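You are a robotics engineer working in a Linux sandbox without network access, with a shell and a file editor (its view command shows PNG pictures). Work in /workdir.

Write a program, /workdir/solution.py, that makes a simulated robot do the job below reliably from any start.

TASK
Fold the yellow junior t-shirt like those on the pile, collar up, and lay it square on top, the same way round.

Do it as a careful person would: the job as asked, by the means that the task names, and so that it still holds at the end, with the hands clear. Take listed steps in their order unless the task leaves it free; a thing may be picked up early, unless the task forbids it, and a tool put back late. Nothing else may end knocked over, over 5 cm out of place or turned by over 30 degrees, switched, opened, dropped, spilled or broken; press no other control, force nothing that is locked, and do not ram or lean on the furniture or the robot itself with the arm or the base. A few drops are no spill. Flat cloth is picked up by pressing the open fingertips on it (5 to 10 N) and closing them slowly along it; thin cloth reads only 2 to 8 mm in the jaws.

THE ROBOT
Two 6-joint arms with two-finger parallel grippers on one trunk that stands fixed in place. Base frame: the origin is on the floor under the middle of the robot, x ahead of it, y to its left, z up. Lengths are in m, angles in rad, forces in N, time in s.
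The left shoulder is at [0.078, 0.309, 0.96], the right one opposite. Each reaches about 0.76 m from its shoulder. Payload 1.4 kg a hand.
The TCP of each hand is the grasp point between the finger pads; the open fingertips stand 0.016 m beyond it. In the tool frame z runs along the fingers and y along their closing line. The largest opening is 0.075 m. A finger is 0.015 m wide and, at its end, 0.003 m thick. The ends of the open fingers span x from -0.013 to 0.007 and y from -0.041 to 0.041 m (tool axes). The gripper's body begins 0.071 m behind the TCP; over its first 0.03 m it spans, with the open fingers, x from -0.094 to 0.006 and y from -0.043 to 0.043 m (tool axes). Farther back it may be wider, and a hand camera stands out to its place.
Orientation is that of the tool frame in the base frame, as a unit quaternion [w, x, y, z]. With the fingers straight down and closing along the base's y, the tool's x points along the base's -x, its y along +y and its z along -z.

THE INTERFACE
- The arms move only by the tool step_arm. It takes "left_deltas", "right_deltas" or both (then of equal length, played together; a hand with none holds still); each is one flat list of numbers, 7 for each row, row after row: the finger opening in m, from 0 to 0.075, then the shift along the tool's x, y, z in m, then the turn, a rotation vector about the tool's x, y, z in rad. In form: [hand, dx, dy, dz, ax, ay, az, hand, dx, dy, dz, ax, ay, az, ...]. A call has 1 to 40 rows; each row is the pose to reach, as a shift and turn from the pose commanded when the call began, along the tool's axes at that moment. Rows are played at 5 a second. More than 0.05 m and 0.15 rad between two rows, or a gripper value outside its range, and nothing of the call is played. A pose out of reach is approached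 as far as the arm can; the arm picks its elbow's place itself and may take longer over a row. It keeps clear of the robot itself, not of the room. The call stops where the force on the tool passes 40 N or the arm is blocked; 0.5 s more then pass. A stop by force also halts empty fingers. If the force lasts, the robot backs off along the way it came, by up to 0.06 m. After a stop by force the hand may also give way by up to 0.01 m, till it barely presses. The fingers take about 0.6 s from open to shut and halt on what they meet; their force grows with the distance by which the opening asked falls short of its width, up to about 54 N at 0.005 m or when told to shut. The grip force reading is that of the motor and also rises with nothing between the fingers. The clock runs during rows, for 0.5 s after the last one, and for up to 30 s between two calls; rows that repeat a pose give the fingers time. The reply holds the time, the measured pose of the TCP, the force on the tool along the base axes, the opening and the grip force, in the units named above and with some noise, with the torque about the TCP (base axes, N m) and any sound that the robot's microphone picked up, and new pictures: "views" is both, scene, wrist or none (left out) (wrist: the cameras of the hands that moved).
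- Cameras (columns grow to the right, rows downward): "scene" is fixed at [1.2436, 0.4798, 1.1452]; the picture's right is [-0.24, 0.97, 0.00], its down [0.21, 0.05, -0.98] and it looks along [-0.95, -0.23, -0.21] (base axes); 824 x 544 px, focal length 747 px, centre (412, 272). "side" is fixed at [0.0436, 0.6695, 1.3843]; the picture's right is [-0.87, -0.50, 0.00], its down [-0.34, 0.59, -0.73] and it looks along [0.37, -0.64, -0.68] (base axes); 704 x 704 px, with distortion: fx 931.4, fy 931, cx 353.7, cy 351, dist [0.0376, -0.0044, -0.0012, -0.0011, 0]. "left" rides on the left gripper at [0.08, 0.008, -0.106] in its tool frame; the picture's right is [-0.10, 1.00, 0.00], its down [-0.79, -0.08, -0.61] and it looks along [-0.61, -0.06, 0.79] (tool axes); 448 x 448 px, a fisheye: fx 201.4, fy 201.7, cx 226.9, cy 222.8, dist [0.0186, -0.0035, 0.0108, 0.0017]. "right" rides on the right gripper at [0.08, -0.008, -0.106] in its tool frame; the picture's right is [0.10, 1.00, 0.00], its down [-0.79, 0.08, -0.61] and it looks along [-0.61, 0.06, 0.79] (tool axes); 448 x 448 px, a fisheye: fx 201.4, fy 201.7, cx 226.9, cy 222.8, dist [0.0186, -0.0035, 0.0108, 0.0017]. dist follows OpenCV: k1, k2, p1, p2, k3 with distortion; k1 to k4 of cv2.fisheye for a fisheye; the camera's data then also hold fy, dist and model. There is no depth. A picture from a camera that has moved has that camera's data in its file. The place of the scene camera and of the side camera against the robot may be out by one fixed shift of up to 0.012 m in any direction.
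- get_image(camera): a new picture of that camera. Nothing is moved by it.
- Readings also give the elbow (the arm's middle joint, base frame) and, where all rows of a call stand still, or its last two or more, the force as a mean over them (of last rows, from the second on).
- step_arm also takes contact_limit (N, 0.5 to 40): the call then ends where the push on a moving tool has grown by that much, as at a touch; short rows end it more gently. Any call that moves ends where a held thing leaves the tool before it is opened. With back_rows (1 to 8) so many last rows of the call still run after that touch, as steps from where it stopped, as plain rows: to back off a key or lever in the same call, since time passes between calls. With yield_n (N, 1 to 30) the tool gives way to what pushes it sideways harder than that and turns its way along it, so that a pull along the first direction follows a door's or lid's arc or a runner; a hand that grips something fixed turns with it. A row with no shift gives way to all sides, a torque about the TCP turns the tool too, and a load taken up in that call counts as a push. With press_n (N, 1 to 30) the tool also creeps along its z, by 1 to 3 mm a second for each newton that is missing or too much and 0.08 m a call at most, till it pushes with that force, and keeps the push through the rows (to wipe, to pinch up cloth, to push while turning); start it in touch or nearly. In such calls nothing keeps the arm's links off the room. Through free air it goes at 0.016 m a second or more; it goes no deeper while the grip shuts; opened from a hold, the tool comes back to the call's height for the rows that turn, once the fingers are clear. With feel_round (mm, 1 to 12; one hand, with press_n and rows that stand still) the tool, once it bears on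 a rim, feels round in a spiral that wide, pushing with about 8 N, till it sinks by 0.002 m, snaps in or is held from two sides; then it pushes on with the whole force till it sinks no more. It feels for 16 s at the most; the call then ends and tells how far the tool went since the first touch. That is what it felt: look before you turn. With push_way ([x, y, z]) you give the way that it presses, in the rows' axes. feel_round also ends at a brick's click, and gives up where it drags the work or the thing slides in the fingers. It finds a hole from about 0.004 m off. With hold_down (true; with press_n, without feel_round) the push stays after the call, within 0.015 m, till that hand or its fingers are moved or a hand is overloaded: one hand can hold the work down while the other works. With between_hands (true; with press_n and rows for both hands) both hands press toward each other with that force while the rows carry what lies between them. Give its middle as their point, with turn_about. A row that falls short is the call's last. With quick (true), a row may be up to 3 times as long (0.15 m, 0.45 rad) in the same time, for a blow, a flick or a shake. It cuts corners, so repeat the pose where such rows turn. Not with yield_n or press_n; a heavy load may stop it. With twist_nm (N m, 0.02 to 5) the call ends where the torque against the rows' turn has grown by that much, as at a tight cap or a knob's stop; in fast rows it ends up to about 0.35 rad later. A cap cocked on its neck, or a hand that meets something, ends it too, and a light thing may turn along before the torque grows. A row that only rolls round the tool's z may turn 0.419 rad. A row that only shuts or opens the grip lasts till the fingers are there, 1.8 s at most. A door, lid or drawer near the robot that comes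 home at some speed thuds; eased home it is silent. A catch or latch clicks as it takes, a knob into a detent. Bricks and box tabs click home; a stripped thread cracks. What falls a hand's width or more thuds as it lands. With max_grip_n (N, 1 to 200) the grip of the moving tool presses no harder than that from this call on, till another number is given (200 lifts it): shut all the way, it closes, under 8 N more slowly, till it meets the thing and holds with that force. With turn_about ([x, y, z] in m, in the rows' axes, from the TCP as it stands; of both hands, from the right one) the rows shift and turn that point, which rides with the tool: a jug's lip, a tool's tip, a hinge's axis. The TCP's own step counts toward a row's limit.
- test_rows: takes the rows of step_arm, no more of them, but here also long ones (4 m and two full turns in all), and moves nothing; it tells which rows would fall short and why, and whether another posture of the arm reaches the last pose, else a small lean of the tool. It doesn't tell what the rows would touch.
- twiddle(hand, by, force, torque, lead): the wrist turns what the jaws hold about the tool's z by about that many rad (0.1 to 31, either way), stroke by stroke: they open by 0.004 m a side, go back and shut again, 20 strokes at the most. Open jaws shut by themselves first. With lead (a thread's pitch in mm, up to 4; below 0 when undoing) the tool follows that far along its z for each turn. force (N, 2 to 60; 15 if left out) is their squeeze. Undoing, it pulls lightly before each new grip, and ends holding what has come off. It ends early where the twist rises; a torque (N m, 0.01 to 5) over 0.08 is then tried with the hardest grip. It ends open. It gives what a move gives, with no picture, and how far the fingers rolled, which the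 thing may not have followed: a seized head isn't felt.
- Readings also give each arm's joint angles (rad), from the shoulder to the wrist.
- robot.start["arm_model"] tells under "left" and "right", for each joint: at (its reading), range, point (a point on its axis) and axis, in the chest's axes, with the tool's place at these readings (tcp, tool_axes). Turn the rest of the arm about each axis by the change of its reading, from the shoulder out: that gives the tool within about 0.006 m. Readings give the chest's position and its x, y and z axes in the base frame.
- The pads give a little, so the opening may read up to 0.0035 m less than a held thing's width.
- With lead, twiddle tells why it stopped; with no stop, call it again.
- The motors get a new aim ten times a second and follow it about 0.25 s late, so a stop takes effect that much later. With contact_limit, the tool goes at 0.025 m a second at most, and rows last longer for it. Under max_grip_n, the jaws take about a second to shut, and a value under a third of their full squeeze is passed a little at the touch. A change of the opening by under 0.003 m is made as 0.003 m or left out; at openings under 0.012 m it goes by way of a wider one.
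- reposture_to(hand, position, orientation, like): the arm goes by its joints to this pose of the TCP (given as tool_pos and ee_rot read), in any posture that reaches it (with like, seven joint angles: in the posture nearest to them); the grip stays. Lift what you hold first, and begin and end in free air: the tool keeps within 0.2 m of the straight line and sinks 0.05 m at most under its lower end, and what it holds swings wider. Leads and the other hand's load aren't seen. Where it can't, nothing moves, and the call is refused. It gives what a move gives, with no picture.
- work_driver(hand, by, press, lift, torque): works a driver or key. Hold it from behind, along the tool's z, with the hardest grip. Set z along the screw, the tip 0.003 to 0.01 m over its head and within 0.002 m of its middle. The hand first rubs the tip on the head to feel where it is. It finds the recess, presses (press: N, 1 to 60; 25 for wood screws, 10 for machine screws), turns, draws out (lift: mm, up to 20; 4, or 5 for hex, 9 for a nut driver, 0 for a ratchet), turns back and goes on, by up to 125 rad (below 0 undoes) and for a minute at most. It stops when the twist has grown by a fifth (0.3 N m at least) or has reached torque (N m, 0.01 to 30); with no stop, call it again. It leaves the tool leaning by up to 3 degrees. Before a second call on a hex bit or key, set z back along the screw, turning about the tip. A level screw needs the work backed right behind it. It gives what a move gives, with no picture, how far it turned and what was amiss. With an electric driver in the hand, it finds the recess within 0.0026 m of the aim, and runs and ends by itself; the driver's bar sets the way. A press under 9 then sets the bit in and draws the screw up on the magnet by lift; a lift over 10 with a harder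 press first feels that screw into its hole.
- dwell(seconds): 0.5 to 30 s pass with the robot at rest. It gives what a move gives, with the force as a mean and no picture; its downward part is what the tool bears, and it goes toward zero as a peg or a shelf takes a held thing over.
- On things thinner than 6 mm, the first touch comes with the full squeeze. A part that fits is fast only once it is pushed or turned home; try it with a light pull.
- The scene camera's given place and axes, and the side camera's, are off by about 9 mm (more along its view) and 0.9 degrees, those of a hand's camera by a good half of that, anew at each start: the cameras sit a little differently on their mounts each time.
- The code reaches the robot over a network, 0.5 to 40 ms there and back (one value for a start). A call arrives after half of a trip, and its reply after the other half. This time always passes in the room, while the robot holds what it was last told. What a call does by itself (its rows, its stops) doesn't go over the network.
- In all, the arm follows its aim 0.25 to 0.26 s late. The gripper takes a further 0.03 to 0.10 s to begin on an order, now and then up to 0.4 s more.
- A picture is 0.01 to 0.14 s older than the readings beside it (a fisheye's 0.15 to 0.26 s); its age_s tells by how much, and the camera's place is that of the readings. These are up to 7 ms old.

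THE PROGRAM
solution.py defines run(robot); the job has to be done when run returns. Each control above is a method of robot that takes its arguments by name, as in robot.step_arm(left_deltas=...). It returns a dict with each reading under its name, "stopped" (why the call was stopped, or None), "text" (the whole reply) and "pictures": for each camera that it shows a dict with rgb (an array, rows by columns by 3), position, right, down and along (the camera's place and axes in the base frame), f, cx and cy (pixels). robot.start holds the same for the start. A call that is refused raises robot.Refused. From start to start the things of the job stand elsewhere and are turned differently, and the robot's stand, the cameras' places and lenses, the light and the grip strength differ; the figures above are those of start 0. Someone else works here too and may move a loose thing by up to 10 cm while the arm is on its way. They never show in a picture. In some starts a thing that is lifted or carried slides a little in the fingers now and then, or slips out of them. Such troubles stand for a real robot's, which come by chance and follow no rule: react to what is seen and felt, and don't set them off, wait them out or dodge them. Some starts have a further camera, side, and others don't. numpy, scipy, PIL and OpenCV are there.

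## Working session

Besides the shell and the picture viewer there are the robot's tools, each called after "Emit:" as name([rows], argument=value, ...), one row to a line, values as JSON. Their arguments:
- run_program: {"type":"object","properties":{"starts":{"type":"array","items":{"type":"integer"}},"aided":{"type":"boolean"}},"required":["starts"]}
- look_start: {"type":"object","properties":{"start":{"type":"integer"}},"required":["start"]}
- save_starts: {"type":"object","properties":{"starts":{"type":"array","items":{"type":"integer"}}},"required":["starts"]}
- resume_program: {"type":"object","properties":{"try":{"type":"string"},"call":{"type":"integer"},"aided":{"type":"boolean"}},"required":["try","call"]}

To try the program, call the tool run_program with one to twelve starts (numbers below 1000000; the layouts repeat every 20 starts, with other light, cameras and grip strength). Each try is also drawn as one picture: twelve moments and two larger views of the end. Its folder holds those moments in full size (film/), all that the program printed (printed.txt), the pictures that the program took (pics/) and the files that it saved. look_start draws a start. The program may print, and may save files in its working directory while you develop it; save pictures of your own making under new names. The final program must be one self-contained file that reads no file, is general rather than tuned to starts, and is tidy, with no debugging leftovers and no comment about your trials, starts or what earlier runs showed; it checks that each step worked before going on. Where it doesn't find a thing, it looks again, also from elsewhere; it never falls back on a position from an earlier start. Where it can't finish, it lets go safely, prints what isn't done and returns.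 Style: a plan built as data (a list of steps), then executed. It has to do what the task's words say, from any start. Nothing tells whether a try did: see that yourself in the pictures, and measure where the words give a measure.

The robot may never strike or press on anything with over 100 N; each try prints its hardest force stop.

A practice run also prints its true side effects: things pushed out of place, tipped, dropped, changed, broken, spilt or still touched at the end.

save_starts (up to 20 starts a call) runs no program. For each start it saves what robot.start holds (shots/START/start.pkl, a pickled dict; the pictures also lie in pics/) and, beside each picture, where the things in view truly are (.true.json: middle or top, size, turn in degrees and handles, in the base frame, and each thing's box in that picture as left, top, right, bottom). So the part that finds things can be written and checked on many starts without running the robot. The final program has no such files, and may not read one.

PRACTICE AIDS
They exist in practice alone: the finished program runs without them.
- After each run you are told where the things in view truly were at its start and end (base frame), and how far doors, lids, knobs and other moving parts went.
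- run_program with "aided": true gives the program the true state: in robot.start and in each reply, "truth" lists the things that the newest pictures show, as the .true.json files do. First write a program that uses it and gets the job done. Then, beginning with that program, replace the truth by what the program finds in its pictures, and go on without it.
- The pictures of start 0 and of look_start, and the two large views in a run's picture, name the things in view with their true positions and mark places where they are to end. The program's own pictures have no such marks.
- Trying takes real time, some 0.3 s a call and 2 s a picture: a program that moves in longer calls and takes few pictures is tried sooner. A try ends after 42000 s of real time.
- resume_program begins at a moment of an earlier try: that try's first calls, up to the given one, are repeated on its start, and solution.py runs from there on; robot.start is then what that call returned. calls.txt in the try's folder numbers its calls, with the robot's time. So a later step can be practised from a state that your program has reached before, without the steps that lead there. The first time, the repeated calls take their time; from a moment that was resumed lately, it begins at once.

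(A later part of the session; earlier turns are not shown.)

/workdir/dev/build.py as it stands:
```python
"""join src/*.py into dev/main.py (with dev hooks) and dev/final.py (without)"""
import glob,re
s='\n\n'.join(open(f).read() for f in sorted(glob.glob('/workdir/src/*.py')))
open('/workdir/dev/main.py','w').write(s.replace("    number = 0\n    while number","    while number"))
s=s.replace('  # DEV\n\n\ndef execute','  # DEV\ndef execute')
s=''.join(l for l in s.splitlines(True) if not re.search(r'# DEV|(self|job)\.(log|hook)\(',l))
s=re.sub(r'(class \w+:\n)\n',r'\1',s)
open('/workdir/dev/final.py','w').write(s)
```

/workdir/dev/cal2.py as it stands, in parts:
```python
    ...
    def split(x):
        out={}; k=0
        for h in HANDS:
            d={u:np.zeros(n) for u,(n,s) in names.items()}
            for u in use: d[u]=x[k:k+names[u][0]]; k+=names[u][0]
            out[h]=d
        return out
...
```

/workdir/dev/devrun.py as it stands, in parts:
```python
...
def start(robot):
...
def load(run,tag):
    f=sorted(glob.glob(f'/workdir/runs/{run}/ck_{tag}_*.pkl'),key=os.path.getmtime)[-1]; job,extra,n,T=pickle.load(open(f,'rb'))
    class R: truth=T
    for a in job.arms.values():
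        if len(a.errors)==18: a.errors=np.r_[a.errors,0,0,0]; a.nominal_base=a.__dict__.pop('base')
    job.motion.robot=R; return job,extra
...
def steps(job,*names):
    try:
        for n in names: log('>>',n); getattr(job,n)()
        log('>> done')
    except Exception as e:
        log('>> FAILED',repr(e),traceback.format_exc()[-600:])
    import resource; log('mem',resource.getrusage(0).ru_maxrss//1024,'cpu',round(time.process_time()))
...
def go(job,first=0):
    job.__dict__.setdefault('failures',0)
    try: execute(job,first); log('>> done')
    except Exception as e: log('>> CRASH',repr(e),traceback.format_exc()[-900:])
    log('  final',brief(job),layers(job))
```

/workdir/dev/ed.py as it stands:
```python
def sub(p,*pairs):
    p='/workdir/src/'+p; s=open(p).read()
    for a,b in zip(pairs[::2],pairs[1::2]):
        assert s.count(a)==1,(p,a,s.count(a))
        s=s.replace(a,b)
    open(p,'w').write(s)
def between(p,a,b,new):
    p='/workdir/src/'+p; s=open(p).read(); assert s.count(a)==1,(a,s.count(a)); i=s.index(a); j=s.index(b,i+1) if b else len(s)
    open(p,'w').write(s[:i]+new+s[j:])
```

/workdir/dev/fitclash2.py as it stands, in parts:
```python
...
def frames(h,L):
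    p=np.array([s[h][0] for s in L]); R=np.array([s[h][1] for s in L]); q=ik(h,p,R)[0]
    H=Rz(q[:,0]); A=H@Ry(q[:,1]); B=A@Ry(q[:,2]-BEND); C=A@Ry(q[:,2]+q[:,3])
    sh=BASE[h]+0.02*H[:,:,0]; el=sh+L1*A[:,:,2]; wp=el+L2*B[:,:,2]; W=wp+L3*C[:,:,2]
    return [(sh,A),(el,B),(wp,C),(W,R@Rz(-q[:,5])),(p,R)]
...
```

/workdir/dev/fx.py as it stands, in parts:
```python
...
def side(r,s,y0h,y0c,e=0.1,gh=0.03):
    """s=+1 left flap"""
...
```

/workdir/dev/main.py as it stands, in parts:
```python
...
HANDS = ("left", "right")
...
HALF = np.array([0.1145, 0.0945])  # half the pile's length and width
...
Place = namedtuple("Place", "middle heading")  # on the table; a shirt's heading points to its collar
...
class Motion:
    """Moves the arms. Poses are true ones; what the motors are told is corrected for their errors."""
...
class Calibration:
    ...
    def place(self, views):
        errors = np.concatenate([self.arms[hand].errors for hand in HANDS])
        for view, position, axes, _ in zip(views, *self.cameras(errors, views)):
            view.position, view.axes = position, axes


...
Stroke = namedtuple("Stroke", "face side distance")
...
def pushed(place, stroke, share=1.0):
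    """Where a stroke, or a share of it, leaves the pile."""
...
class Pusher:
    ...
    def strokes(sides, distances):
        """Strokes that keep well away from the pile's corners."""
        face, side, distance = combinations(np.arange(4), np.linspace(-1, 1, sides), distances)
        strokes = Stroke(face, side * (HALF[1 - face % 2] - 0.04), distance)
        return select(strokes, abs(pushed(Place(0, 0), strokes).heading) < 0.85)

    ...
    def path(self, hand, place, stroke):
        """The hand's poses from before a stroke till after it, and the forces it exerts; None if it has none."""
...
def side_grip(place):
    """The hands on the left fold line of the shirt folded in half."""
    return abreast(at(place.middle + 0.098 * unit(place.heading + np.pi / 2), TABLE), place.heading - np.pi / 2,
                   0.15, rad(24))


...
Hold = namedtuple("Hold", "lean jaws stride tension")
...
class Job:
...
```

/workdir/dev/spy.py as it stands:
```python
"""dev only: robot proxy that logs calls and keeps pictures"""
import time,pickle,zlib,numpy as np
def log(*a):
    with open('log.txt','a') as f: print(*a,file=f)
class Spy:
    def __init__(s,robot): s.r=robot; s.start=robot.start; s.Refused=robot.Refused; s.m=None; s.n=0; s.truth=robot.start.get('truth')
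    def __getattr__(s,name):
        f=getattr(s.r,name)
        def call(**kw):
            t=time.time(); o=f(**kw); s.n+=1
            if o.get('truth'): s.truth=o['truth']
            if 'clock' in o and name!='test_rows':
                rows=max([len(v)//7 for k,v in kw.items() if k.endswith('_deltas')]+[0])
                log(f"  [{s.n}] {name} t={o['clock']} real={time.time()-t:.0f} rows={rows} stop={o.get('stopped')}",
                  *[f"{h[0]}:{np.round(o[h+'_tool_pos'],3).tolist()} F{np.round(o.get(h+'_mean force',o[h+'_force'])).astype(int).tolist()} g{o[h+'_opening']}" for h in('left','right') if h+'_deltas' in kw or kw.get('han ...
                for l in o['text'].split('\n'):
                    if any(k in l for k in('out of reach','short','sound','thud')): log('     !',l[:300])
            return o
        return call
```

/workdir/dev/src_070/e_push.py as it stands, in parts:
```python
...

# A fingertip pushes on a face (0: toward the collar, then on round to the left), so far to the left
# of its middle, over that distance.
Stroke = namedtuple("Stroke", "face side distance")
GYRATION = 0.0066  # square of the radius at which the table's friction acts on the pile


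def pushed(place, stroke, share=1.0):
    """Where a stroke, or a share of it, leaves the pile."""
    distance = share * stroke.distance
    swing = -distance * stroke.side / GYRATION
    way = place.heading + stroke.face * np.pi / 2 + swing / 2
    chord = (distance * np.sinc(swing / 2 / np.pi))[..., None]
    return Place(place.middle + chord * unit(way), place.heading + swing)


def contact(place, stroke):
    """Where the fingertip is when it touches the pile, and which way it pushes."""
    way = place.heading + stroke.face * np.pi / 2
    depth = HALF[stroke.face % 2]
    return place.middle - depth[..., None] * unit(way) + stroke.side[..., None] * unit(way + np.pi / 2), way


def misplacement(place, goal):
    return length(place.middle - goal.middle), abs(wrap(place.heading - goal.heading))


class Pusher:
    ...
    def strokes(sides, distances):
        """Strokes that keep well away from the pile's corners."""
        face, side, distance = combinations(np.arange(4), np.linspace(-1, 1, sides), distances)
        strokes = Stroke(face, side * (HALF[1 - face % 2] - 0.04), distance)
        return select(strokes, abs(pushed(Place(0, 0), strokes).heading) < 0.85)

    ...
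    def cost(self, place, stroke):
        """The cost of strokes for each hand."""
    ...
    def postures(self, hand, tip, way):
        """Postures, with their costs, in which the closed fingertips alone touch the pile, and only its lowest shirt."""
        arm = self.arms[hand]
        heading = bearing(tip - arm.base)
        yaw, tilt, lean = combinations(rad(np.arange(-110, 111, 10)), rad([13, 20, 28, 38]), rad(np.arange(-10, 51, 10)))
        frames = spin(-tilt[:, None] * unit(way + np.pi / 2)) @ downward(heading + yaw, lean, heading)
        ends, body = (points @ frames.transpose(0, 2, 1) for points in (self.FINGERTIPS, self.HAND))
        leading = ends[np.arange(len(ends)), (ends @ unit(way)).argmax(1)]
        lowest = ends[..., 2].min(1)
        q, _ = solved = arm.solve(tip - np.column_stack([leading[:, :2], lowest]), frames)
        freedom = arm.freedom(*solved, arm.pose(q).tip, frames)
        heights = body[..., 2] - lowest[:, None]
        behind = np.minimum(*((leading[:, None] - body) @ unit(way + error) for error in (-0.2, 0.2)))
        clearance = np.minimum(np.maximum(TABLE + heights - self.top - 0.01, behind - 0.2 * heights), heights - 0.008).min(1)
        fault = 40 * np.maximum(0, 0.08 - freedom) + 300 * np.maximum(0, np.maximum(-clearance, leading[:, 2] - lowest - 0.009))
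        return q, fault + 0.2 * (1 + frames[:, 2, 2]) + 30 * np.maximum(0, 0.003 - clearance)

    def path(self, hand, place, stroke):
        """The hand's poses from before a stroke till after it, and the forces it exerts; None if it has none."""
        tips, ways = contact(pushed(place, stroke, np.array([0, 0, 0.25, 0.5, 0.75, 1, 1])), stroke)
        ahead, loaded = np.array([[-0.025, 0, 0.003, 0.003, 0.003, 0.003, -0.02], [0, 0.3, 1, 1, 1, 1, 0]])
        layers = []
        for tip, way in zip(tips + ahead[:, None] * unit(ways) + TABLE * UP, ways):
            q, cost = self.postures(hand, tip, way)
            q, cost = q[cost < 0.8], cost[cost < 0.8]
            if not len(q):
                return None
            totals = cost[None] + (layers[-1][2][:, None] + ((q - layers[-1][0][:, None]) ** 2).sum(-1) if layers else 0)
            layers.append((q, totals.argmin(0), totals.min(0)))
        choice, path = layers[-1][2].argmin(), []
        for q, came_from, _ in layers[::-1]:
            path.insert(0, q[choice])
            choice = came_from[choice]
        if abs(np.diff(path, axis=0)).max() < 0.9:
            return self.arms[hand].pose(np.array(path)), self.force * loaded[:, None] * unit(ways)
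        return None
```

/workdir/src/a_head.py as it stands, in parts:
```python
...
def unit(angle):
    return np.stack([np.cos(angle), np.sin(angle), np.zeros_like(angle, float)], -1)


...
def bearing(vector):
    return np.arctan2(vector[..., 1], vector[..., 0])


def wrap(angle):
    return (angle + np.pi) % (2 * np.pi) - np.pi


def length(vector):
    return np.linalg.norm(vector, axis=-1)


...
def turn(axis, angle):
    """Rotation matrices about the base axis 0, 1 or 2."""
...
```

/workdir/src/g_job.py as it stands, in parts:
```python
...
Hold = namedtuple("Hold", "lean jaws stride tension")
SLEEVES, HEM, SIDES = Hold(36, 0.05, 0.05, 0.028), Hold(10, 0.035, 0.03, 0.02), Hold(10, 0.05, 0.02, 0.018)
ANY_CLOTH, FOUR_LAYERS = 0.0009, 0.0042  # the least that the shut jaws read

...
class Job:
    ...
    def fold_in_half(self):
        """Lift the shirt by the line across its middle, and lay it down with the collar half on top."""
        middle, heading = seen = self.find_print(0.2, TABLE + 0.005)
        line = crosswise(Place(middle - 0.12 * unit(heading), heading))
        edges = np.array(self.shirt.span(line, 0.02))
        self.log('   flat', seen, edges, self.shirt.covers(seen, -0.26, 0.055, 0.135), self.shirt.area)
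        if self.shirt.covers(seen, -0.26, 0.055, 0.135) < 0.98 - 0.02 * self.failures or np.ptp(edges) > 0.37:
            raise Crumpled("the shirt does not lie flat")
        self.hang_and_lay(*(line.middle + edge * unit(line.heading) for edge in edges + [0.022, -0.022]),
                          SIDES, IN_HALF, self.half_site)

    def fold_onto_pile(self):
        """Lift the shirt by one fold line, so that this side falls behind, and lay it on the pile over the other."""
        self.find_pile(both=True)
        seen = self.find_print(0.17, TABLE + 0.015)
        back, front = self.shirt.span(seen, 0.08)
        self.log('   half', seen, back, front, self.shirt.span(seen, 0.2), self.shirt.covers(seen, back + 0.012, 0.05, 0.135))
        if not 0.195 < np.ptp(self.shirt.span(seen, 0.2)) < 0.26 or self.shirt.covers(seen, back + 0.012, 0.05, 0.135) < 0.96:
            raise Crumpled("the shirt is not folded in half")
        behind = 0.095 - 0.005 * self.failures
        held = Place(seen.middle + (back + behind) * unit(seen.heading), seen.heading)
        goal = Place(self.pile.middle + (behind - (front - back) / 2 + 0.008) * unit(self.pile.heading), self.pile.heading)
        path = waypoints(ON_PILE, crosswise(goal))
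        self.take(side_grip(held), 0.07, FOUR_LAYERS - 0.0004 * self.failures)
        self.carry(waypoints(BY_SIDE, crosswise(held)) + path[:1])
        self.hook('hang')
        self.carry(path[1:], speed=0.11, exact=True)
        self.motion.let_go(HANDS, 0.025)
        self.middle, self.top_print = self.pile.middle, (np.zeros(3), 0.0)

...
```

View /workdir/v/s.png

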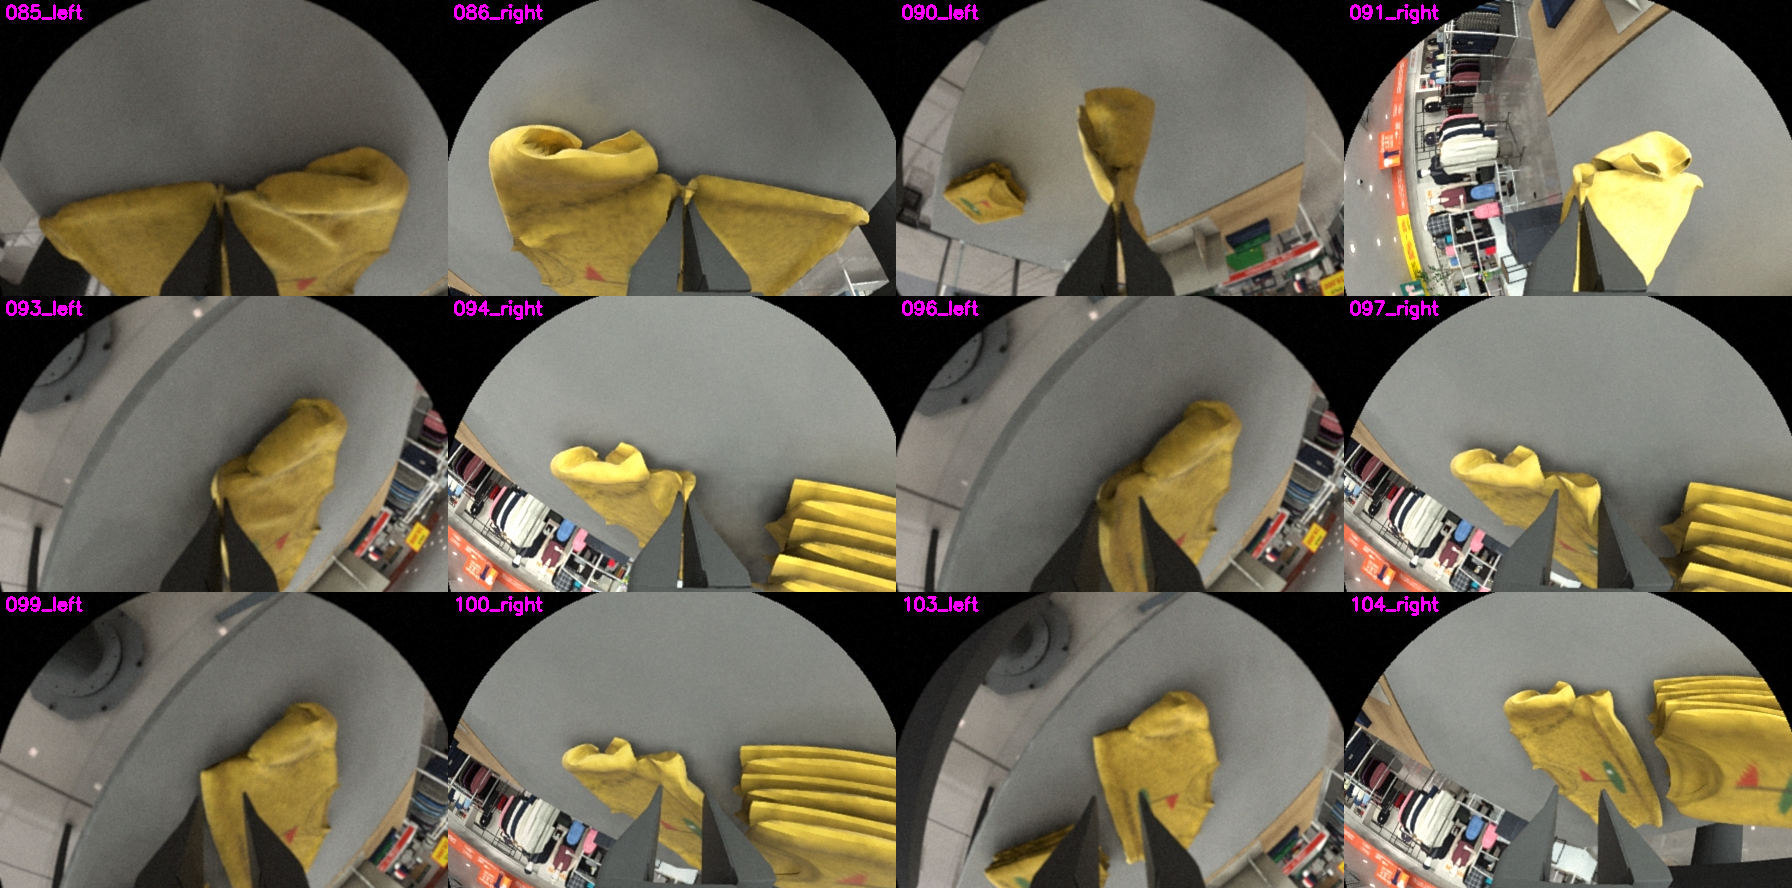

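```bash
cd /workdir && cat > solution.py <<'E'
import sys; sys.path.insert(0,'/workdir/dev')
from devrun import *
import main
def snap(m):
    for c in HANDS: m.robot.get_image(camera=c)
def run(robot):
    job,_=start(robot); m=job.motion
    main.SIDES=Hold(10,0.032,0.02,0.018)
    take=job.take
    def take2(*a,**k): take(*a,**k); snap(m)
    job.take=take2
    lg=m.let_go
    def let_go(hands,*a): snap(m); lg(hands,*a); snap(m)
    m.let_go=let_go
    steps(job,'fold_in_half','fold_onto_pile','inspect')
E
```

```text
(no output)
```

Emit:
resume_program(try="071_start105", call=52, aided=true)

```text
start 105: the program ran to its end; ended at 178 s after 2 calls; force stops 0; side effects: junior pile was pushed out of place; picture: runs/073_start105/film.png
truly, at the start (base frame, m): yellow junior t-shirt middle [0.426, -0.106, 0.77], its own corners (two of the hem, then the upper outer ends) [[0.39, -0.107, 0.742], [0.432, -0.129, 0.742], [0.464, -0.189, 0.741], [0.423, -0.01, 0.741]], the middle of its top edge [0.49, -0.091, 0.741], 21% lying open; folded yellow t-shirt middle [0.467, -0.351, 0.792], turned -78.0 degrees; folded yellow t-shirt middle [0.467, -0.347, 0.771], turned -77.0 degrees; folded yellow t-shirt middle [0.475, -0.35, 0.75], turned -80.0 degrees
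truly, at the end (base frame, m): yellow junior t-shirt middle [0.469, 0.118, 0.746], its own corners (two of the hem, then the upper outer ends) [[0.264, 0.26, 0.742], [0.256, -0.037, 0.742], [0.564, -0.058, 0.741], [0.536, 0.287, 0.741]], the middle of its top edge [0.663, 0.127, 0.742], 87% lying open; folded yellow t-shirt middle [0.415, -0.279, 0.792], turned -34.0 degrees; folded yellow t-shirt middle [0.411, -0.282, 0.771], turned -33.0 degrees; folded yellow t-shirt middle [0.417, -0.28, 0.75], turned -34.0 degrees
```

```bash
cd /workdir; grep -v "^  \[" runs/073_start105/log.txt | cut -c1-160; rm -f v/s.png; python3 dev/laid.py hlR 380 73; ls runs/073_start105/pics | tr '\n' ' '
```

```text
resumed /workdir/runs/071_start105/ck_print_171.0_0.398_-0.013.pkl 0.0009000000000000102
>> fold_in_half
  truth open 0.87 hem [[0.264, 0.26, 0.742], [0.256, -0.037, 0.742]] sleeves [[0.564, -0.058, 0.741], [0.536, 0.287, 0.741]] neck [0.663, 0.127, 0.742] corners 
>> FAILED AttributeError("Can't get local object 'run.<locals>.let_go'") .count=getattr(job,'count',0)+1; save(job,tag+(str(job.count) if tag=='hang' else ''),k
                                        ~~~~^^^^^^^^^^^^^^^^^^^^^^^^^^^^^^^^^^^^^^^^^^^^^^^^^^^^^^^^
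  File "/workdir/dev/devrun.py", line 21, in save
    with open(f'ck_{tag}_{key(r)}.pkl','wb') as f: Pk(f,job.calibration.views[-keep:]).dump((job,extra,job.motion.robot.n,job.motion.robot.truth))
                                                   ~~~~~~~~~~~~~~~~~~~~~~~~~~~~~~~~~~~~~~~~^^^^^^^^^^^^^^^^^^^^^^^^^^^^^^^^^^^^^^^^^^^^^^^^^^^^^^^
AttributeError: Can't get local object 'run.<locals>.let_go'

mem 180 cpu 2
076_left.json 076_left.png 076_right.json 076_right.png 077_left.json 077_left.png 077_right.json 077_right.png 078_left.json 078_left.png 078_right.json 078_right.png Traceback (most recent call last):
  File "/workdir/dev/laid.py", line 16, in <module>
    try: job,_=load(run,{'h':'print','l':'laid','r':'laid','L':'laid','R':'laid'}[k])
               ~~~~^^^^^^^^^^^^^^^^^^^^^^^^^^^^^^^^^^^^^^^^^^^^^^^^^^^^^^^^^^^^^^^^^^
  File "/workdir/dev/devrun.py", line 33, in load
    f=sorted(glob.glob(f'/workdir/runs/{run}/ck_{tag}_*.pkl'),key=os.path.getmtime)[-1]; job,extra,n,T=pickle.load(open(f,'rb'))
                                                                                                       ~~~~~~~~~~~^^^^^^^^^^^^^^
EOFError: Ran out of input
```

View /workdir/v/s.png

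```text
The path /workdir/v/s.png does not exist. Please provide a valid path.
```

```bash
cd /workdir && rm runs/073_start105/ck_*; cat >> dev/devrun.py <<'E'

def snap(m):
    for c in HANDS: m.robot.get_image(camera=c)
def closeups():
    take,lg=Job.take,Motion.let_go
    def take2(s,*a,**k): take(s,*a,**k); snap(s.motion)
    def let_go(m,hands,*a): snap(m); lg(m,hands,*a); snap(m)
    Job.take=take2; Motion.let_go=let_go
E
cat > solution.py <<'E'
import sys; sys.path.insert(0,'/workdir/dev')
from devrun import *
import main
def run(robot):
    job,_=start(robot); closeups()
    main.SIDES=Hold(10,0.032,0.02,0.018)
    steps(job,'fold_in_half','fold_onto_pile','inspect')
E
```

```text
(no output)
```

Emit:
resume_program(try="071_start105", call=52, aided=true)

```text
start 105: the program ran to its end; ended at 260 s after 42 calls; force stops 0; side effects: junior pile was pushed out of place; picture: runs/074_start105/film.png
truly, at the start (base frame, m): yellow junior t-shirt middle [0.426, -0.106, 0.77], its own corners (two of the hem, then the upper outer ends) [[0.39, -0.107, 0.742], [0.432, -0.129, 0.742], [0.464, -0.189, 0.741], [0.423, -0.01, 0.741]], the middle of its top edge [0.49, -0.091, 0.741], 21% lying open; folded yellow t-shirt middle [0.467, -0.351, 0.792], turned -78.0 degrees; folded yellow t-shirt middle [0.467, -0.347, 0.771], turned -77.0 degrees; folded yellow t-shirt middle [0.475, -0.35, 0.75], turned -80.0 degrees
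truly, at the end (base frame, m): yellow junior t-shirt middle [0.396, -0.293, 0.816], its own corners (two of the hem, then the upper outer ends) [[0.427, -0.197, 0.804], [0.461, -0.236, 0.804], [0.414, -0.27, 0.803], [0.441, -0.295, 0.825]], the middle of its top edge [0.461, -0.2, 0.804], 30% lying open; folded yellow t-shirt middle [0.404, -0.282, 0.792], turned -37.0 degrees; folded yellow t-shirt middle [0.41, -0.283, 0.771], turned -33.0 degrees; folded yellow t-shirt middle [0.416, -0.28, 0.75], turned -34.0 degrees
```

```bash
cd /workdir; grep -v "^  \[" runs/074_start105/log.txt | cut -c1-130; rm -f v/s.png; python3 dev/laid.py hlR 380 74; ls runs/074_start105/pics | grep png| tr '\n' ' '
```

```text
resumed /workdir/runs/071_start105/ck_print_171.0_0.398_-0.013.pkl 0.0009000000000000102
>> fold_in_half
  truth open 0.87 hem [[0.264, 0.26, 0.742], [0.256, -0.037, 0.742]] sleeves [[0.564, -0.058, 0.741], [0.536, 0.287, 0.741]] neck 
== CK print call 54 t=177.6
   flat Place(middle=array([0.566, 0.128, 0.   ]), heading=np.float64(0.03354789470340805)) [-0.153  0.166] 1.0 0.130432
   take cost 0.00
   took [0.0033, 0.0024]
   width 0.275 tension 0.005
   width 0.295 tension 0.015
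== CK hang7 call 64 t=193.3
>> fold_onto_pile
  truth open 0.51 hem [[0.414, 0.131, 0.742], [0.673, -0.026, 0.742]] sleeves [[0.667, -0.132, 0.741], [0.332, 0.09, 0.741]] neck 
== CK print call 76 t=220.8
   half Place(middle=array([ 0.505, -0.02 ,  0.   ]), heading=np.float64(1.001227870545241)) -0.11252521936200081 0.11240199556884
   take cost 0.00
   took [0.0062, 0.006]
== CK hang9 call 84 t=240.3
>> inspect
  truth open 0.30 hem [[0.427, -0.197, 0.804], [0.461, -0.236, 0.804]] sleeves [[0.414, -0.27, 0.803], [0.441, -0.295, 0.825]] nec
== CK laid call 94 t=260.2
   top print (array([-0.004, -0.004,  0.   ]), np.float64(0.003604960191825768))
>> done
mem 198 cpu 8
074_start105 mid [-14, 0, 14] size None yaw None corners [[93, 98, 13], [-105, 98, 24], [-113, -80, 23], [80, -103, 8]] top 0.84
076_left.png 076_right.png 077_left.png 077_right.png 078_left.png 078_right.png 086_left.png 087_right.png 090_scene.png 092_left.png 093_right.png 097_left.png 098_right.png 099_left.png 099_right.png 101_left.png 101_right.png 102_left.png 102_right.png 103_left.png 103_right.png 110_left.png 111_right.png 113_scene.png 115_left.png 116_right.png 120_left.png 121_right.png 122_left.png 122_right.png 124_left.png 124_right.png 
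```

View /workdir/v/s.png

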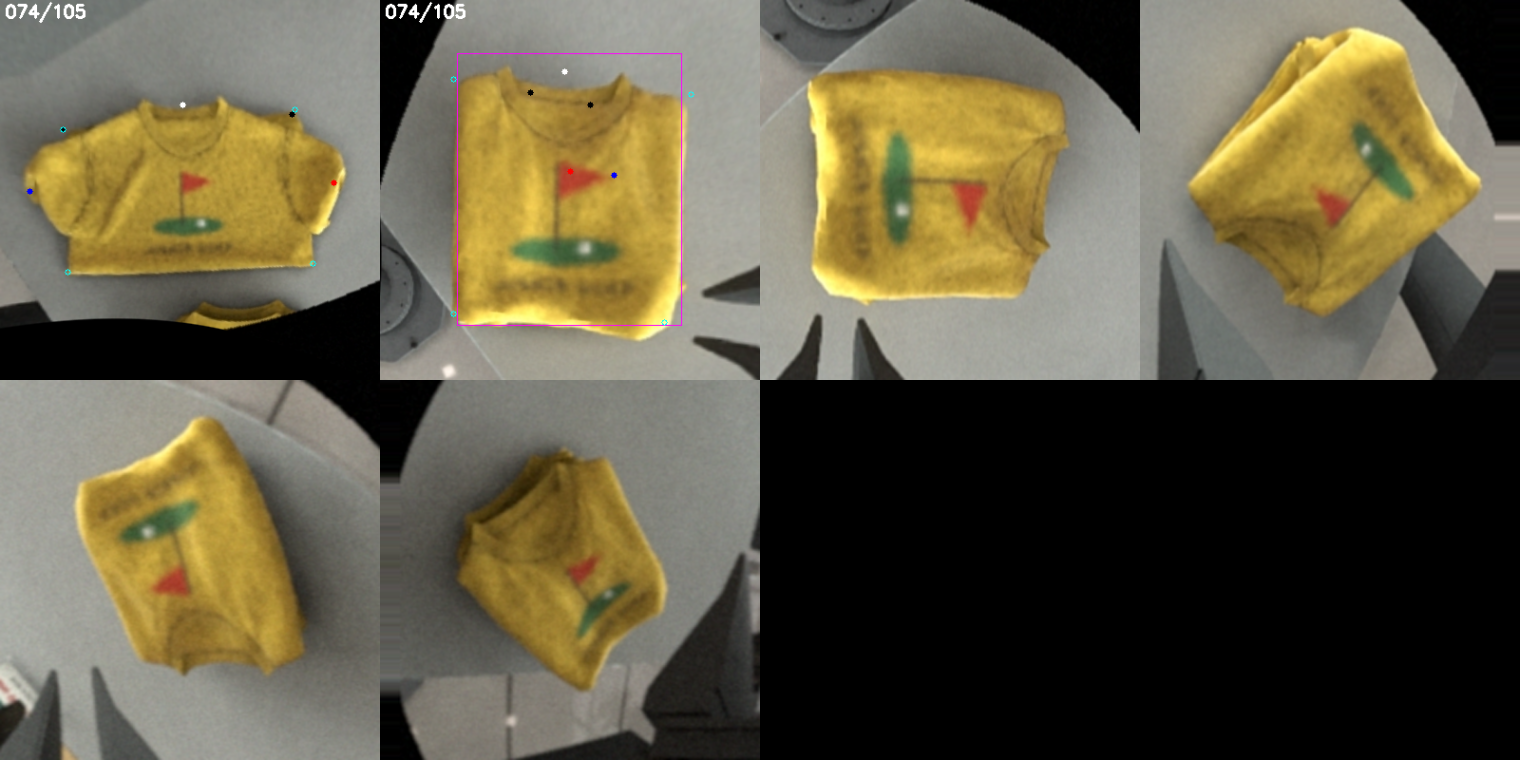

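```bash
cd /workdir
python3 - <<'E'
import sys; sys.path.insert(0,'dev')
from ed import *
sub('g_job.py','Hold(10, 0.05, 0.02, 0.018)','Hold(10, 0.032, 0.02, 0.018)','middle - 0.12 * unit(heading)','middle - 0.124 * unit(heading)','(front - back) / 2 + 0.008)','(front - back) / 2 + 0.015)')
E
cat > dev/strokes.py <<'E'
#!/usr/bin/env python3
"""strokes.py RUN starts [all]: planned against true pile strokes; slip of middle/top against bottom (mm along push, mm across, deg)"""
import sys,re,glob; sys.path.insert(0,'/workdir/dev')
from devrun import *
num=r'-?\d+\.?\d*(?:e-?\d+)?'
def rel(a,k): return np.r_[(np.r_[a[k,:2]-a[3,:2],0]@turn(2,rad(a[3,2])))[:2]*1e3,a[k,2]-a[3,2]]
dirs=sorted(glob.glob(f'/workdir/runs/{int(sys.argv[1]):03d}_start*')) if sys.argv[2]=='-' else [f'/workdir/runs/{int(sys.argv[1]):03d}_start{s}' for s in sys.argv[2].split(',')]
for d in dirs:
    s=d.split('_start')[1]
    T=open(d+'/log.txt').read().replace('np.float64','').replace('np.int64','').split('\n'); last=first=None; phase='out'; n={'out':0,'back':0}
    for l in T:
        if l.startswith('>> return'): phase='back'
        if l.startswith('    level'): lev=float(l.split()[1])
        if l.startswith('    end'): end=float(l.split()[1])
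        if l.startswith('   stroke'):
            v=list(map(float,re.findall(num,l))); h=l.split()[1]; st=v[:3]
        tr=re.findall(r'\((%s) (%s) (%s)\)'%(num,num,num),l)
        if (l.startswith('  pile') or l.startswith('  truth')) and len(tr)==4:
            now=np.array(tr,float)
            if first is None: first=now
            if l.startswith('  pile') and last is not None:
                n[phase]+=1
                way=rad(last[3,2])+st[0]*np.pi/2; d=now[1:]-last[1:]
                tip=last[3,:2]-HALF[int(st[0])%2]*unit(way)[:2]+st[1]*unit(way+np.pi/2)[:2]; off=tip-[.06,.3 if h=='left' else -.3]
                pl=np.degrees(pushed(Place(np.zeros(3),0.),Stroke(*map(np.array,(int(st[0]),*st[1:])))).heading)
                sl=[rel(now,k)-rel(last,k) for k in(2,1)]
                sl=[np.r_[(np.r_[x[:2],0]@turn(2,st[0]*np.pi/2))[:2],x[2]] for x in sl]
                if len(sys.argv)>3 or abs(sl[1]).max()>3.5:
                    print(s,phase,h[0],'f%d s%+.3f d%.3f'%tuple(st),'r %.2f a %3.0f'%(length(off),np.degrees(abs(wrap(way-bearing(off))))),'lev %.0f end %.0f'%(lev*1e3,end*1e3),'| bottom %.3f %3.0f plan %3.0f'%(d[2,:2]@unit(way)[:2],d[2,2],pl),'slip',*[np.round(x).astype(int) for x in sl])
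            last=now
    if last is not None: print('  =',s,n,'top/bottom',np.round(rel(first,1)),'->',np.round(rel(last,1)),'top moved %.3f %.0f'%(length(last[1,:2]-first[1,:2]),last[1,2]-first[1,2]))
E
python3 dev/strokes.py 71 -
```

```text
101 out r f0 s-0.054 d0.073 r 0.39 a  81 lev -2 end 5 | bottom 0.072  34 plan  35 slip [6 3 2] [1 7 2]
101 back r f2 s+0.048 d0.051 r 0.47 a 108 lev -2 end 5 | bottom 0.071 -27 plan -21 slip [0 2 1] [-4  8  1]
101 back r f3 s+0.058 d0.095 r 0.32 a  37 lev 1 end 8 | bottom 0.072 -47 plan -48 slip [ 6  0 -3] [ 9 -6 -3]
  = 101 {'out': 4, 'back': 3} top/bottom [-8.  3.  2.] -> [-15.   9.  -2.] top moved 0.022 -5
102 out r f1 s-0.075 d0.040 r 0.43 a  84 lev -3 end 4 | bottom 0.043  28 plan  26 slip [2 1 0] [0 6 0]
102 out r f1 s-0.075 d0.062 r 0.48 a 102 lev -5 end 17 | bottom 0.049  33 plan  40 slip [ 5 -1  4] [ 9 -7  4]
102 out l f3 s-0.050 d0.018 r 0.56 a   6 lev -2 end 3 | bottom 0.013   3 plan   8 slip [4 1 1] [5 2 1]
102 back r f3 s+0.066 d0.084 r 0.42 a  76 lev 1 end 5 | bottom 0.081 -56 plan -48 slip [ 9  2 -5] [ 6 -2 -5]
  = 102 {'out': 3, 'back': 1} top/bottom [-2.  4.  1.] -> [-23.   6.  -8.] top moved 0.009 -2
105 out r f1 s-0.050 d0.095 r 0.50 a 116 lev -2 end 3 | bottom 0.079  46 plan  41 slip [ 0 -2 -2] [ 2 -8 -2]
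105 back l f3 s+0.041 d0.095 r 0.58 a  25 lev 4 end 7 | bottom 0.093 -34 plan -34 slip [ 8  1 -4] [ 6 -3 -4]
  = 105 {'out': 1, 'back': 1} top/bottom [-8.  0.  2.] -> [-13.   4.  -8.] top moved 0.011 2
108 out r f3 s-0.050 d0.051 r 0.50 a 123 lev -1 end 5 | bottom 0.044  22 plan  22 slip [1 0 0] [ 5 -1 -1]
108 out r f1 s-0.025 d0.073 r 0.55 a 106 lev 1 end 6 | bottom 0.072  27 plan  16 slip [ 1 -2 -1] [3 4 0]
108 out r f1 s+0.058 d0.018 r 0.50 a 128 lev 1 end 5 | bottom 0.013  -7 plan  -9 slip [-1  1  1] [4 0 1]
108 out r f1 s-0.017 d0.062 r 0.54 a 116 lev -0 end 5 | bottom 0.075  21 plan   9 slip [-2  0 -1] [-9  2 -1]
108 out r f1 s-0.025 d0.084 r 0.53 a 116 lev -0 end 7 | bottom 0.075  29 plan  18 slip [ 0  1 -1] [ 6 -5  0]
108 out r f1 s-0.041 d0.040 r 0.50 a 126 lev -2 end 5 | bottom 0.043  17 plan  14 slip [-1 -1 -1] [-4 -2 -2]
108 out l f2 s-0.054 d0.062 r 0.62 a  88 lev 2 end 6 | bottom 0.043  12 plan  29 slip [4 1 2] [5 3 3]
108 out r f0 s-0.054 d0.018 r 0.39 a  81 lev 1 end 6 | bottom 0.015   7 plan   9 slip [ 9 -2  2] [ 7 -2  2]
108 back r f3 s+0.058 d0.073 r 0.43 a  62 lev 2 end 6 | bottom 0.063 -37 plan -37 slip [ 8  1 -5] [ 4 -2 -5]
108 back r f0 s+0.024 d0.073 r 0.35 a  14 lev 1 end 5 | bottom 0.061 -12 plan -15 slip [ 4  5 -3] [ 8  0 -3]
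  = 108 {'out': 12, 'back': 3} top/bottom [-1.  3.  2.] -> [-11.   5. -10.] top moved 0.002 -2
109 out r f3 s-0.050 d0.040 r 0.29 a 101 lev -1 end 7 | bottom 0.042  16 plan  17 slip [-1  0  1] [-8  4  0]
109 out r f1 s-0.075 d0.040 r 0.47 a 125 lev -6 end 12 | bottom 0.047  28 plan  26 slip [ 0  0 -1] [-6 -3  0]
109 back r f1 s+0.075 d0.029 r 0.39 a 157 lev -3 end 4 | bottom 0.025 -22 plan -19 slip [1 0 0] [4 0 0]
109 back r f3 s+0.058 d0.062 r 0.36 a  83 lev -0 end 7 | bottom 0.050 -30 plan -31 slip [ 5  1 -4] [11 -5 -4]
  = 109 {'out': 3, 'back': 2} top/bottom [-7.  1.  1.] -> [-6. -3. -2.] top moved 0.008 -6
111 out r f3 s+0.075 d0.062 r 0.51 a  57 lev 0 end 13 | bottom 0.035 -23 plan -40 slip [ 26  -6 -13] [ 26  -9 -13]
111 out r f1 s+0.075 d0.029 r 0.52 a 130 lev 4 end 8 | bottom 0.015 -18 plan -19 slip [15  0  0] [10 -2  0]
111 out r f3 s+0.025 d0.095 r 0.56 a  93 lev -1 end 6 | bottom 0.094 -39 plan -20 slip [9 3 0] [4 4 0]
111 out r f1 s-0.075 d0.029 r 0.55 a  81 lev 6 end 7 | bottom 0.021  10 plan  19 slip [16 -4  7] [15 -5  7]
111 out r f3 s+0.008 d0.095 r 0.55 a 113 lev -1 end 5 | bottom 0.095 -21 plan  -7 slip [-1  0 -1] [-4 -2 -1]
111 out r f1 s-0.033 d0.095 r 0.49 a  78 lev 8 end -2 | bottom 0.032  49 plan  27 slip [-10  -3   8] [-6  0  8]
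111 out r f1 s-0.033 d0.095 r 0.51 a 116 lev 3 end 5 | bottom 0.086  34 plan  27 slip [-4 -1 -1] [-5 -3 -1]
111 back r f3 s+0.075 d0.073 r 0.35 a  22 lev 5 end 14 | bottom 0.051 -36 plan -47 slip [ 20   1 -17] [ 16   9 -17]
  = 111 {'out': 10, 'back': 2} top/bottom [-2.  8.  2.] -> [-13.  -5. -12.] top moved 0.008 -8
112 out r f1 s+0.025 d0.029 r 0.49 a 127 lev -1 end 5 | bottom 0.028  -7 plan  -6 slip [0 1 0] [ 5 -2 -1]
112 out r f0 s-0.042 d0.051 r 0.32 a  59 lev -0 end 8 | bottom 0.049  19 plan  19 slip [4 1 1] [ 5 -3  1]
112 out l f2 s-0.030 d0.073 r 0.61 a  75 lev -4 end 6 | bottom 0.060  21 plan  19 slip [0 1 0] [ 5 -7  0]
112 back r f2 s+0.054 d0.040 r 0.45 a 111 lev 1 end 5 | bottom 0.046 -24 plan -19 slip [-1 -1  0] [-5  7  1]
112 back r f3 s+0.025 d0.073 r 0.37 a  60 lev 2 end 10 | bottom 0.061 -25 plan -16 slip [ 2  1 -2] [ 6 -4 -1]
  = 112 {'out': 5, 'back': 3} top/bottom [-7.  4.  2.] -> [-7.  1. -1.] top moved 0.019 -4
113 out l f3 s+0.017 d0.073 r 0.62 a  67 lev -4 end 5 | bottom 0.069 -15 plan -10 slip [2 0 0] [10  4  0]
113 out l f3 s-0.075 d0.073 r 0.57 a  74 lev -2 end 6 | bottom 0.059  45 plan  47 slip [ 3 -2  0] [ 2 -6  0]
113 out r f1 s-0.050 d0.062 r 0.49 a 113 lev -2 end 4 | bottom 0.057  32 plan  27 slip [ 1 -1 -1] [ 2 -5 -1]
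113 back r f3 s+0.075 d0.062 r 0.40 a  69 lev 8 end 6 | bottom 0.068 -52 plan -40 slip [ 3  0 -1] [-2 -4  0]
113 back r f1 s+0.041 d0.073 r 0.37 a 101 lev 8 end 5 | bottom 0.061 -34 plan -26 slip [ 0 -1 -1] [-3 -5 -1]
113 back r f1 s-0.033 d0.084 r 0.39 a  58 lev 8 end 9 | bottom 0.100  29 plan  24 slip [0 0 0] [7 5 0]
  = 113 {'out': 3, 'back': 3} top/bottom [-5.  9.  1.] -> [-27.   7.  -4.] top moved 0.010 0
115 out r f1 s-0.058 d0.040 r 0.46 a 139 lev -3 end 3 | bottom 0.048  22 plan  20 slip [ 0 -1  1] [-4 -2  1]
115 out r f0 s-0.036 d0.084 r 0.31 a  87 lev -2 end 6 | bottom 0.085  29 plan  26 slip [3 1 0] [-2  6  0]
115 back r f2 s+0.054 d0.062 r 0.42 a 116 lev 3 end 7 | bottom 0.063 -33 plan -29 slip [0 2 0] [-5  6  0]
  = 115 {'out': 2, 'back': 3} top/bottom [-3.  9.  1.] -> [2. 6. 0.] top moved 0.016 -3
117 out r f1 s-0.050 d0.062 r 0.49 a 107 lev -4 end 5 | bottom 0.059  32 plan  27 slip [ 1 -1  0] [ 2 -6  0]
117 back r f3 s+0.075 d0.062 r 0.41 a  67 lev 3 end 6 | bottom 0.058 -44 plan -40 slip [ 5  3 -5] [ 7 -3 -5]
  = 117 {'out': 2, 'back': 2} top/bottom [-7.  3.  1.] -> [-15.   3.  -6.] top moved 0.004 -7
```

```bash
cd /workdir && python3 - <<'E'
import sys; sys.path.insert(0,'dev')
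from ed import *
between('e_push.py','# A fingertip pushes on a face','def misplacement','''# A fingertip pushes on a face (0: toward the collar, then on round to the left), so far to the left
# of the pile's point of balance, over that distance.
Stroke = namedtuple("Stroke", "face side distance")
BALANCE = -0.008  # that point, from the pile's middle toward the collar
DEPTHS, SIDES_OF_FACE = HALF[[0, 1, 0, 1]] + [BALANCE, 0, -BALANCE, 0], np.array([0.054, 0.064, 0.054, 0.064])
GYRATION = 0.0061  # square of the radius at which the table's friction acts on the pile


def pushed(place, stroke, share=1.0):
    """Where a stroke, or a share of it, leaves the pile."""
    distance = share * stroke.distance
    swing = -distance * stroke.side / GYRATION
    way, heading = place.heading + stroke.face * np.pi / 2 + swing / 2, place.heading + swing
    chord = (distance * np.sinc(swing / 2 / np.pi))[..., None] * unit(way)
    return Place(place.middle + chord + BALANCE * (unit(place.heading) - unit(heading)), heading)


def contact(place, stroke):
    """Where the fingertip is when it touches the pile, and which way it pushes."""
    way = place.heading + stroke.face * np.pi / 2
    offset = stroke.side[..., None] * unit(way + np.pi / 2) - DEPTHS[stroke.face][..., None] * unit(way)
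    return place.middle + BALANCE * unit(place.heading) + offset, way


''')
sub('e_push.py','side * (HALF[1 - face % 2] - 0.04), distance','side * SIDES_OF_FACE[face], distance',
 "rad([13, 20, 28, 38])","rad([13, 20, 28, 36, 44])",
 "        return q, fault + 0.2 * (1 + frames[:, 2, 2]) + 30 * np.maximum(0, 0.003 - clearance)",
 "        steepness = np.maximum(0, 0.55 - (behind / heights)[:, self.HAND[:, 2] == -0.025].min(1))\n        return q, fault + 0.2 * (1 + frames[:, 2, 2]) + 30 * np.maximum(0, 0.003 - clearance) + steepness")
E
python3 dev/build.py; cat dev/t_plan.py; cat > /tmp/t.py <<'E'
import sys; sys.path.insert(0,'/workdir/dev')
from devrun import *
job,_=load('071_start102','laid'); P_=job.way_back
for pile,st,hand in [(Place(np.array([.42,-.3,0]),1.0),Stroke(*map(np.array,(3,.06,.08))),'right'),(Place(np.array([.42,-.3,0]),1.0),Stroke(*map(np.array,(2,.05,.05))),'right'),(Place(np.array([.5,-.3,0]),.3),Stroke(*map(np.array,(1,-.03,.08))),'right'),(Place(np.array([.42,-.28,0]),1.),Stroke(*map(np.array,(3,.04,.09))),'left'),(Place(np.array([.42,-.28,0]),1.),Stroke(*map(np.array,(0,.04,.07))),'right')]:
    r=P_.path(hand,pile,st)
    if r is None: print(None); continue
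    poses,f=r; tips,ways=contact(pushed(pile,st,np.array([0,0,.25,.5,.75,1,1])),st)
    print(np.degrees(np.arcsin((poses.frame[:,:,2]*unit(ways)).sum(1))).round(), np.degrees(np.arccos(-poses.frame[:,2,2])).round(), np.degrees(wrap(bearing(poses.frame[:,:,0])-ways)).round())
E
python3 /tmp/t.py
```

```text
from surv import *
class M(Motion):
    def __init__(s,arms): s.arms=arms; s.aim={h:arms[h].parked for h in HANDS}
P=lambda p:'(%.2f %.2f %d)'%(*p.middle[:2],np.degrees(p.heading))
import os
def get(s):
    f=f'/tmp/tab{s}.pkl'
    if not os.path.exists(f):
        C,sh,pl=survey(s); pile=Place(at(pl['centre'],0),rad(pl['yaw']+90)); pickle.dump((C.arms,find_table(C.views,pile.middle),pile,sh),open(f,'wb'))
    return pickle.load(open(f,'rb'))
def sim(pu,p):
    L=[]
    for k in range(14):
        r=pu.next_stroke(p)
        if r is None: break
        h,st,_=r; L.append('%s%d:%.2f'%(h[0],st.face,st.distance)); p=pushed(p,st)
    d,an=misplacement(p,pu.goal); return f'{" ".join(L)} left {d:.3f} {np.degrees(an):.0f}',p
if __name__=='__main__':
  for s in map(int,sys.argv[1:]):
    arms,T,pile,sh=get(s); m=M(arms)
    t=time.time(); pu=Pusher(arms,T,pile,Pusher.LADEN); t0=time.time()-t; t=time.time(); A,B,c=folding_sites(m,T,pu); t=time.time()-t
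    S1=spreading_site(m,T,[pile],BY_SLEEVES,-.02,.02); S2=spreading_site(m,T,[pile,B],BY_HEM,.08,.19)
    print(f'{s} pile {P(pile)} S1 {P(S1)} S2 {P(S2)} A {P(A)} B {P(B)} cost {c:.2f} {t0:.0f}+{t:.0f}s')
    o,p=sim(Pusher(arms,T,B,Pusher.BARE),pile); print('    out',o,'| back',sim(pu,p)[0],flush=True)
[44. 44. 41. 47. 46. 44. 43.] [44. 44. 42. 49. 52. 50. 49.] [-80. -83. -79. -79. -73. -75. -72.]
None
None
[44. 45. 44. 44. 46. 54. 49.] [44. 45. 44. 44. 46. 54. 50.] [78. 76. 79. 79. 80. 88. 90.]
[46. 47. 44. 44. 44. 44. 44.] [47. 48. 44. 44. 44. 44. 44.] [66. 70. 77. 79. 80. 80. 79.]
```

```bash
cd /workdir && python3 - <<'E'
import sys; sys.path.insert(0,'dev')
from ed import *
sub('e_push.py',"steepness = np.maximum(0, 0.55 - (behind","steepness = 0.6 * np.maximum(0, 0.45 - (behind","q, cost = q[cost < 0.8], cost[cost < 0.8]","q, cost = q[cost < 1], cost[cost < 1]")
E
python3 dev/build.py; python3 /tmp/t.py; cd dev; timeout 560 python3 t_plan.py 1 2 3 5 7 8 10 11 14 16 18 19
```

```text
[44. 44. 41. 39. 46. 44. 43.] [44. 44. 42. 41. 48. 50. 49.] [-80. -83. -79. -80. -80. -75. -72.]
None
None
[44. 45. 46. 46. 48. 55. 54.] [44. 45. 46. 46. 48. 56. 54.] [78. 76. 85. 86. 87. 96. 94.]
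[46. 47. 41. 43. 44. 44. 44.] [47. 48. 42. 44. 45. 44. 44.] [66. 70. 79. 82. 84. 80. 79.]
1 pile (0.47 -0.47 7) S1 (0.34 0.16 -14) S2 (0.28 0.08 0) A (0.51 -0.02 55) B (0.43 -0.32 80) cost 0.98 3+1s
    out r1:0.06 r1:0.10 r0:0.04 r2:0.05 left 0.012 0 | back r2:0.06 r3:0.08 r3:0.02 left 0.012 0
2 pile (0.44 -0.32 -24) S1 (0.34 0.12 -14) S2 (0.28 0.16 0) A (0.51 0.02 55) B (0.43 -0.24 50) cost 1.05 3+1s
    out r1:0.06 r3:0.03 r1:0.04 left 0.005 5 | back r3:0.05 r1:0.04 r3:0.06 left 0.003 2
3 pile (0.51 -0.53 -12) S1 (0.37 0.04 0) S2 (0.28 0.08 0) A (0.51 -0.02 55) B (0.46 -0.32 80) cost 1.06 2+1s
    out r1:0.10 r1:0.10 r1:0.06 r1:0.08 l3:0.04 l2:0.10 left 0.005 1 | back r2:0.08 r3:0.07 r3:0.08 left 0.008 4
5 pile (0.47 -0.35 12) S1 (0.34 0.16 -14) S2 (0.28 0.12 0) A (0.51 -0.02 55) B (0.43 -0.28 50) cost 0.79 3+1s
    out r1:0.08 left 0.008 4 | back l3:0.08 left 0.000 0
7 pile (0.56 -0.33 -13) S1 (0.37 0.04 0) S2 (0.28 0.16 0) A (0.51 0.06 45) B (0.46 -0.24 50) cost 0.86 2+1s
    out r1:0.07 r1:0.10 r1:0.05 l2:0.07 l2:0.04 l3:0.03 left 0.006 0 | back r3:0.10 r0:0.05 left 0.004 1
8 pile (0.55 -0.47 -25) S1 (0.37 0.00 0) S2 (0.28 0.08 0) A (0.51 -0.02 55) B (0.43 -0.32 80) cost 1.01 2+1s
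    out r1:0.07 r1:0.10 r1:0.10 r1:0.07 l2:0.08 r2:0.10 left 0.017 2 | back r2:0.04 l3:0.06 r3:0.06 r0:0.06 left 0.003 2
10 pile (0.43 -0.31 -2) S1 (0.34 0.16 -14) S2 (0.28 0.16 0) A (0.51 0.02 55) B (0.43 -0.24 50) cost 1.01 3+1s
    out r1:0.06 r0:0.02 left 0.008 6 | back r1:0.02 l3:0.08 left 0.011 0
11 pile (0.54 -0.44 31) S1 (0.34 0.12 -14) S2 (0.28 0.08 0) A (0.51 0.02 55) B (0.46 -0.32 80) cost 0.80 2+1s
    out r0:0.10 r0:0.10 r0:0.10 r0:0.05 r0:0.06 l2:0.10 l2:0.10 l2:0.06 left 0.004 1 | back r2:0.06 r3:0.10 r3:0.02 left 0.010 1
14 pile (0.29 -0.42 13) S1 (0.34 0.16 -14) S2 (0.28 0.08 0) A (0.51 -0.02 55) B (0.40 -0.32 80) cost 1.00 2+1s
    out r3:0.10 r3:0.03 r1:0.10 r1:0.10 r1:0.07 l3:0.08 r2:0.03 r0:0.06 left 0.003 0 | back r2:0.07 r2:0.10 r1:0.02 left 0.001 0
16 pile (0.48 -0.34 -4) S1 (0.34 0.12 -14) S2 (0.28 0.16 0) A (0.51 0.02 55) B (0.43 -0.24 59) cost 0.78 3+1s
    out r1:0.06 r1:0.06 left 0.015 6 | back l3:0.05 r3:0.07 left 0.002 1
18 pile (0.64 -0.13 71) S1 (0.34 0.24 0) S2 (0.28 0.24 0) A (0.47 0.14 45) B (0.58 -0.20 80) cost 1.23 2+1s
    out l2:0.05 r0:0.06 r0:0.05 l2:0.08 l2:0.05 left 0.009 0 | back r3:0.03 r0:0.07 left 0.004 1
19 pile (0.45 -0.47 -28) S1 (0.34 0.16 -14) S2 (0.28 0.12 0) A (0.51 -0.02 55) B (0.43 -0.28 59) cost 1.09 2+1s
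    out r1:0.10 r1:0.08 r0:0.02 left 0.008 1 | back r3:0.07 r3:0.07 r3:0.05 left 0.005 1
```

```bash
cd /workdir && python3 - <<'E'
import sys; sys.path.insert(0,'dev')
from ed import *
sub('g_job.py','0.0009, 0.0042','0.0009, 0.005','self.take(side_grip(held), 0.07,','self.take(side_grip(held), 0.074,')
E
python3 dev/build.py; cat > solution.py <<'E'
import sys; sys.path.insert(0,'/workdir/dev')
from devrun import *
def run(robot):
    job,_=start(robot)
    go(job)
E
```

```text
(no output)
```

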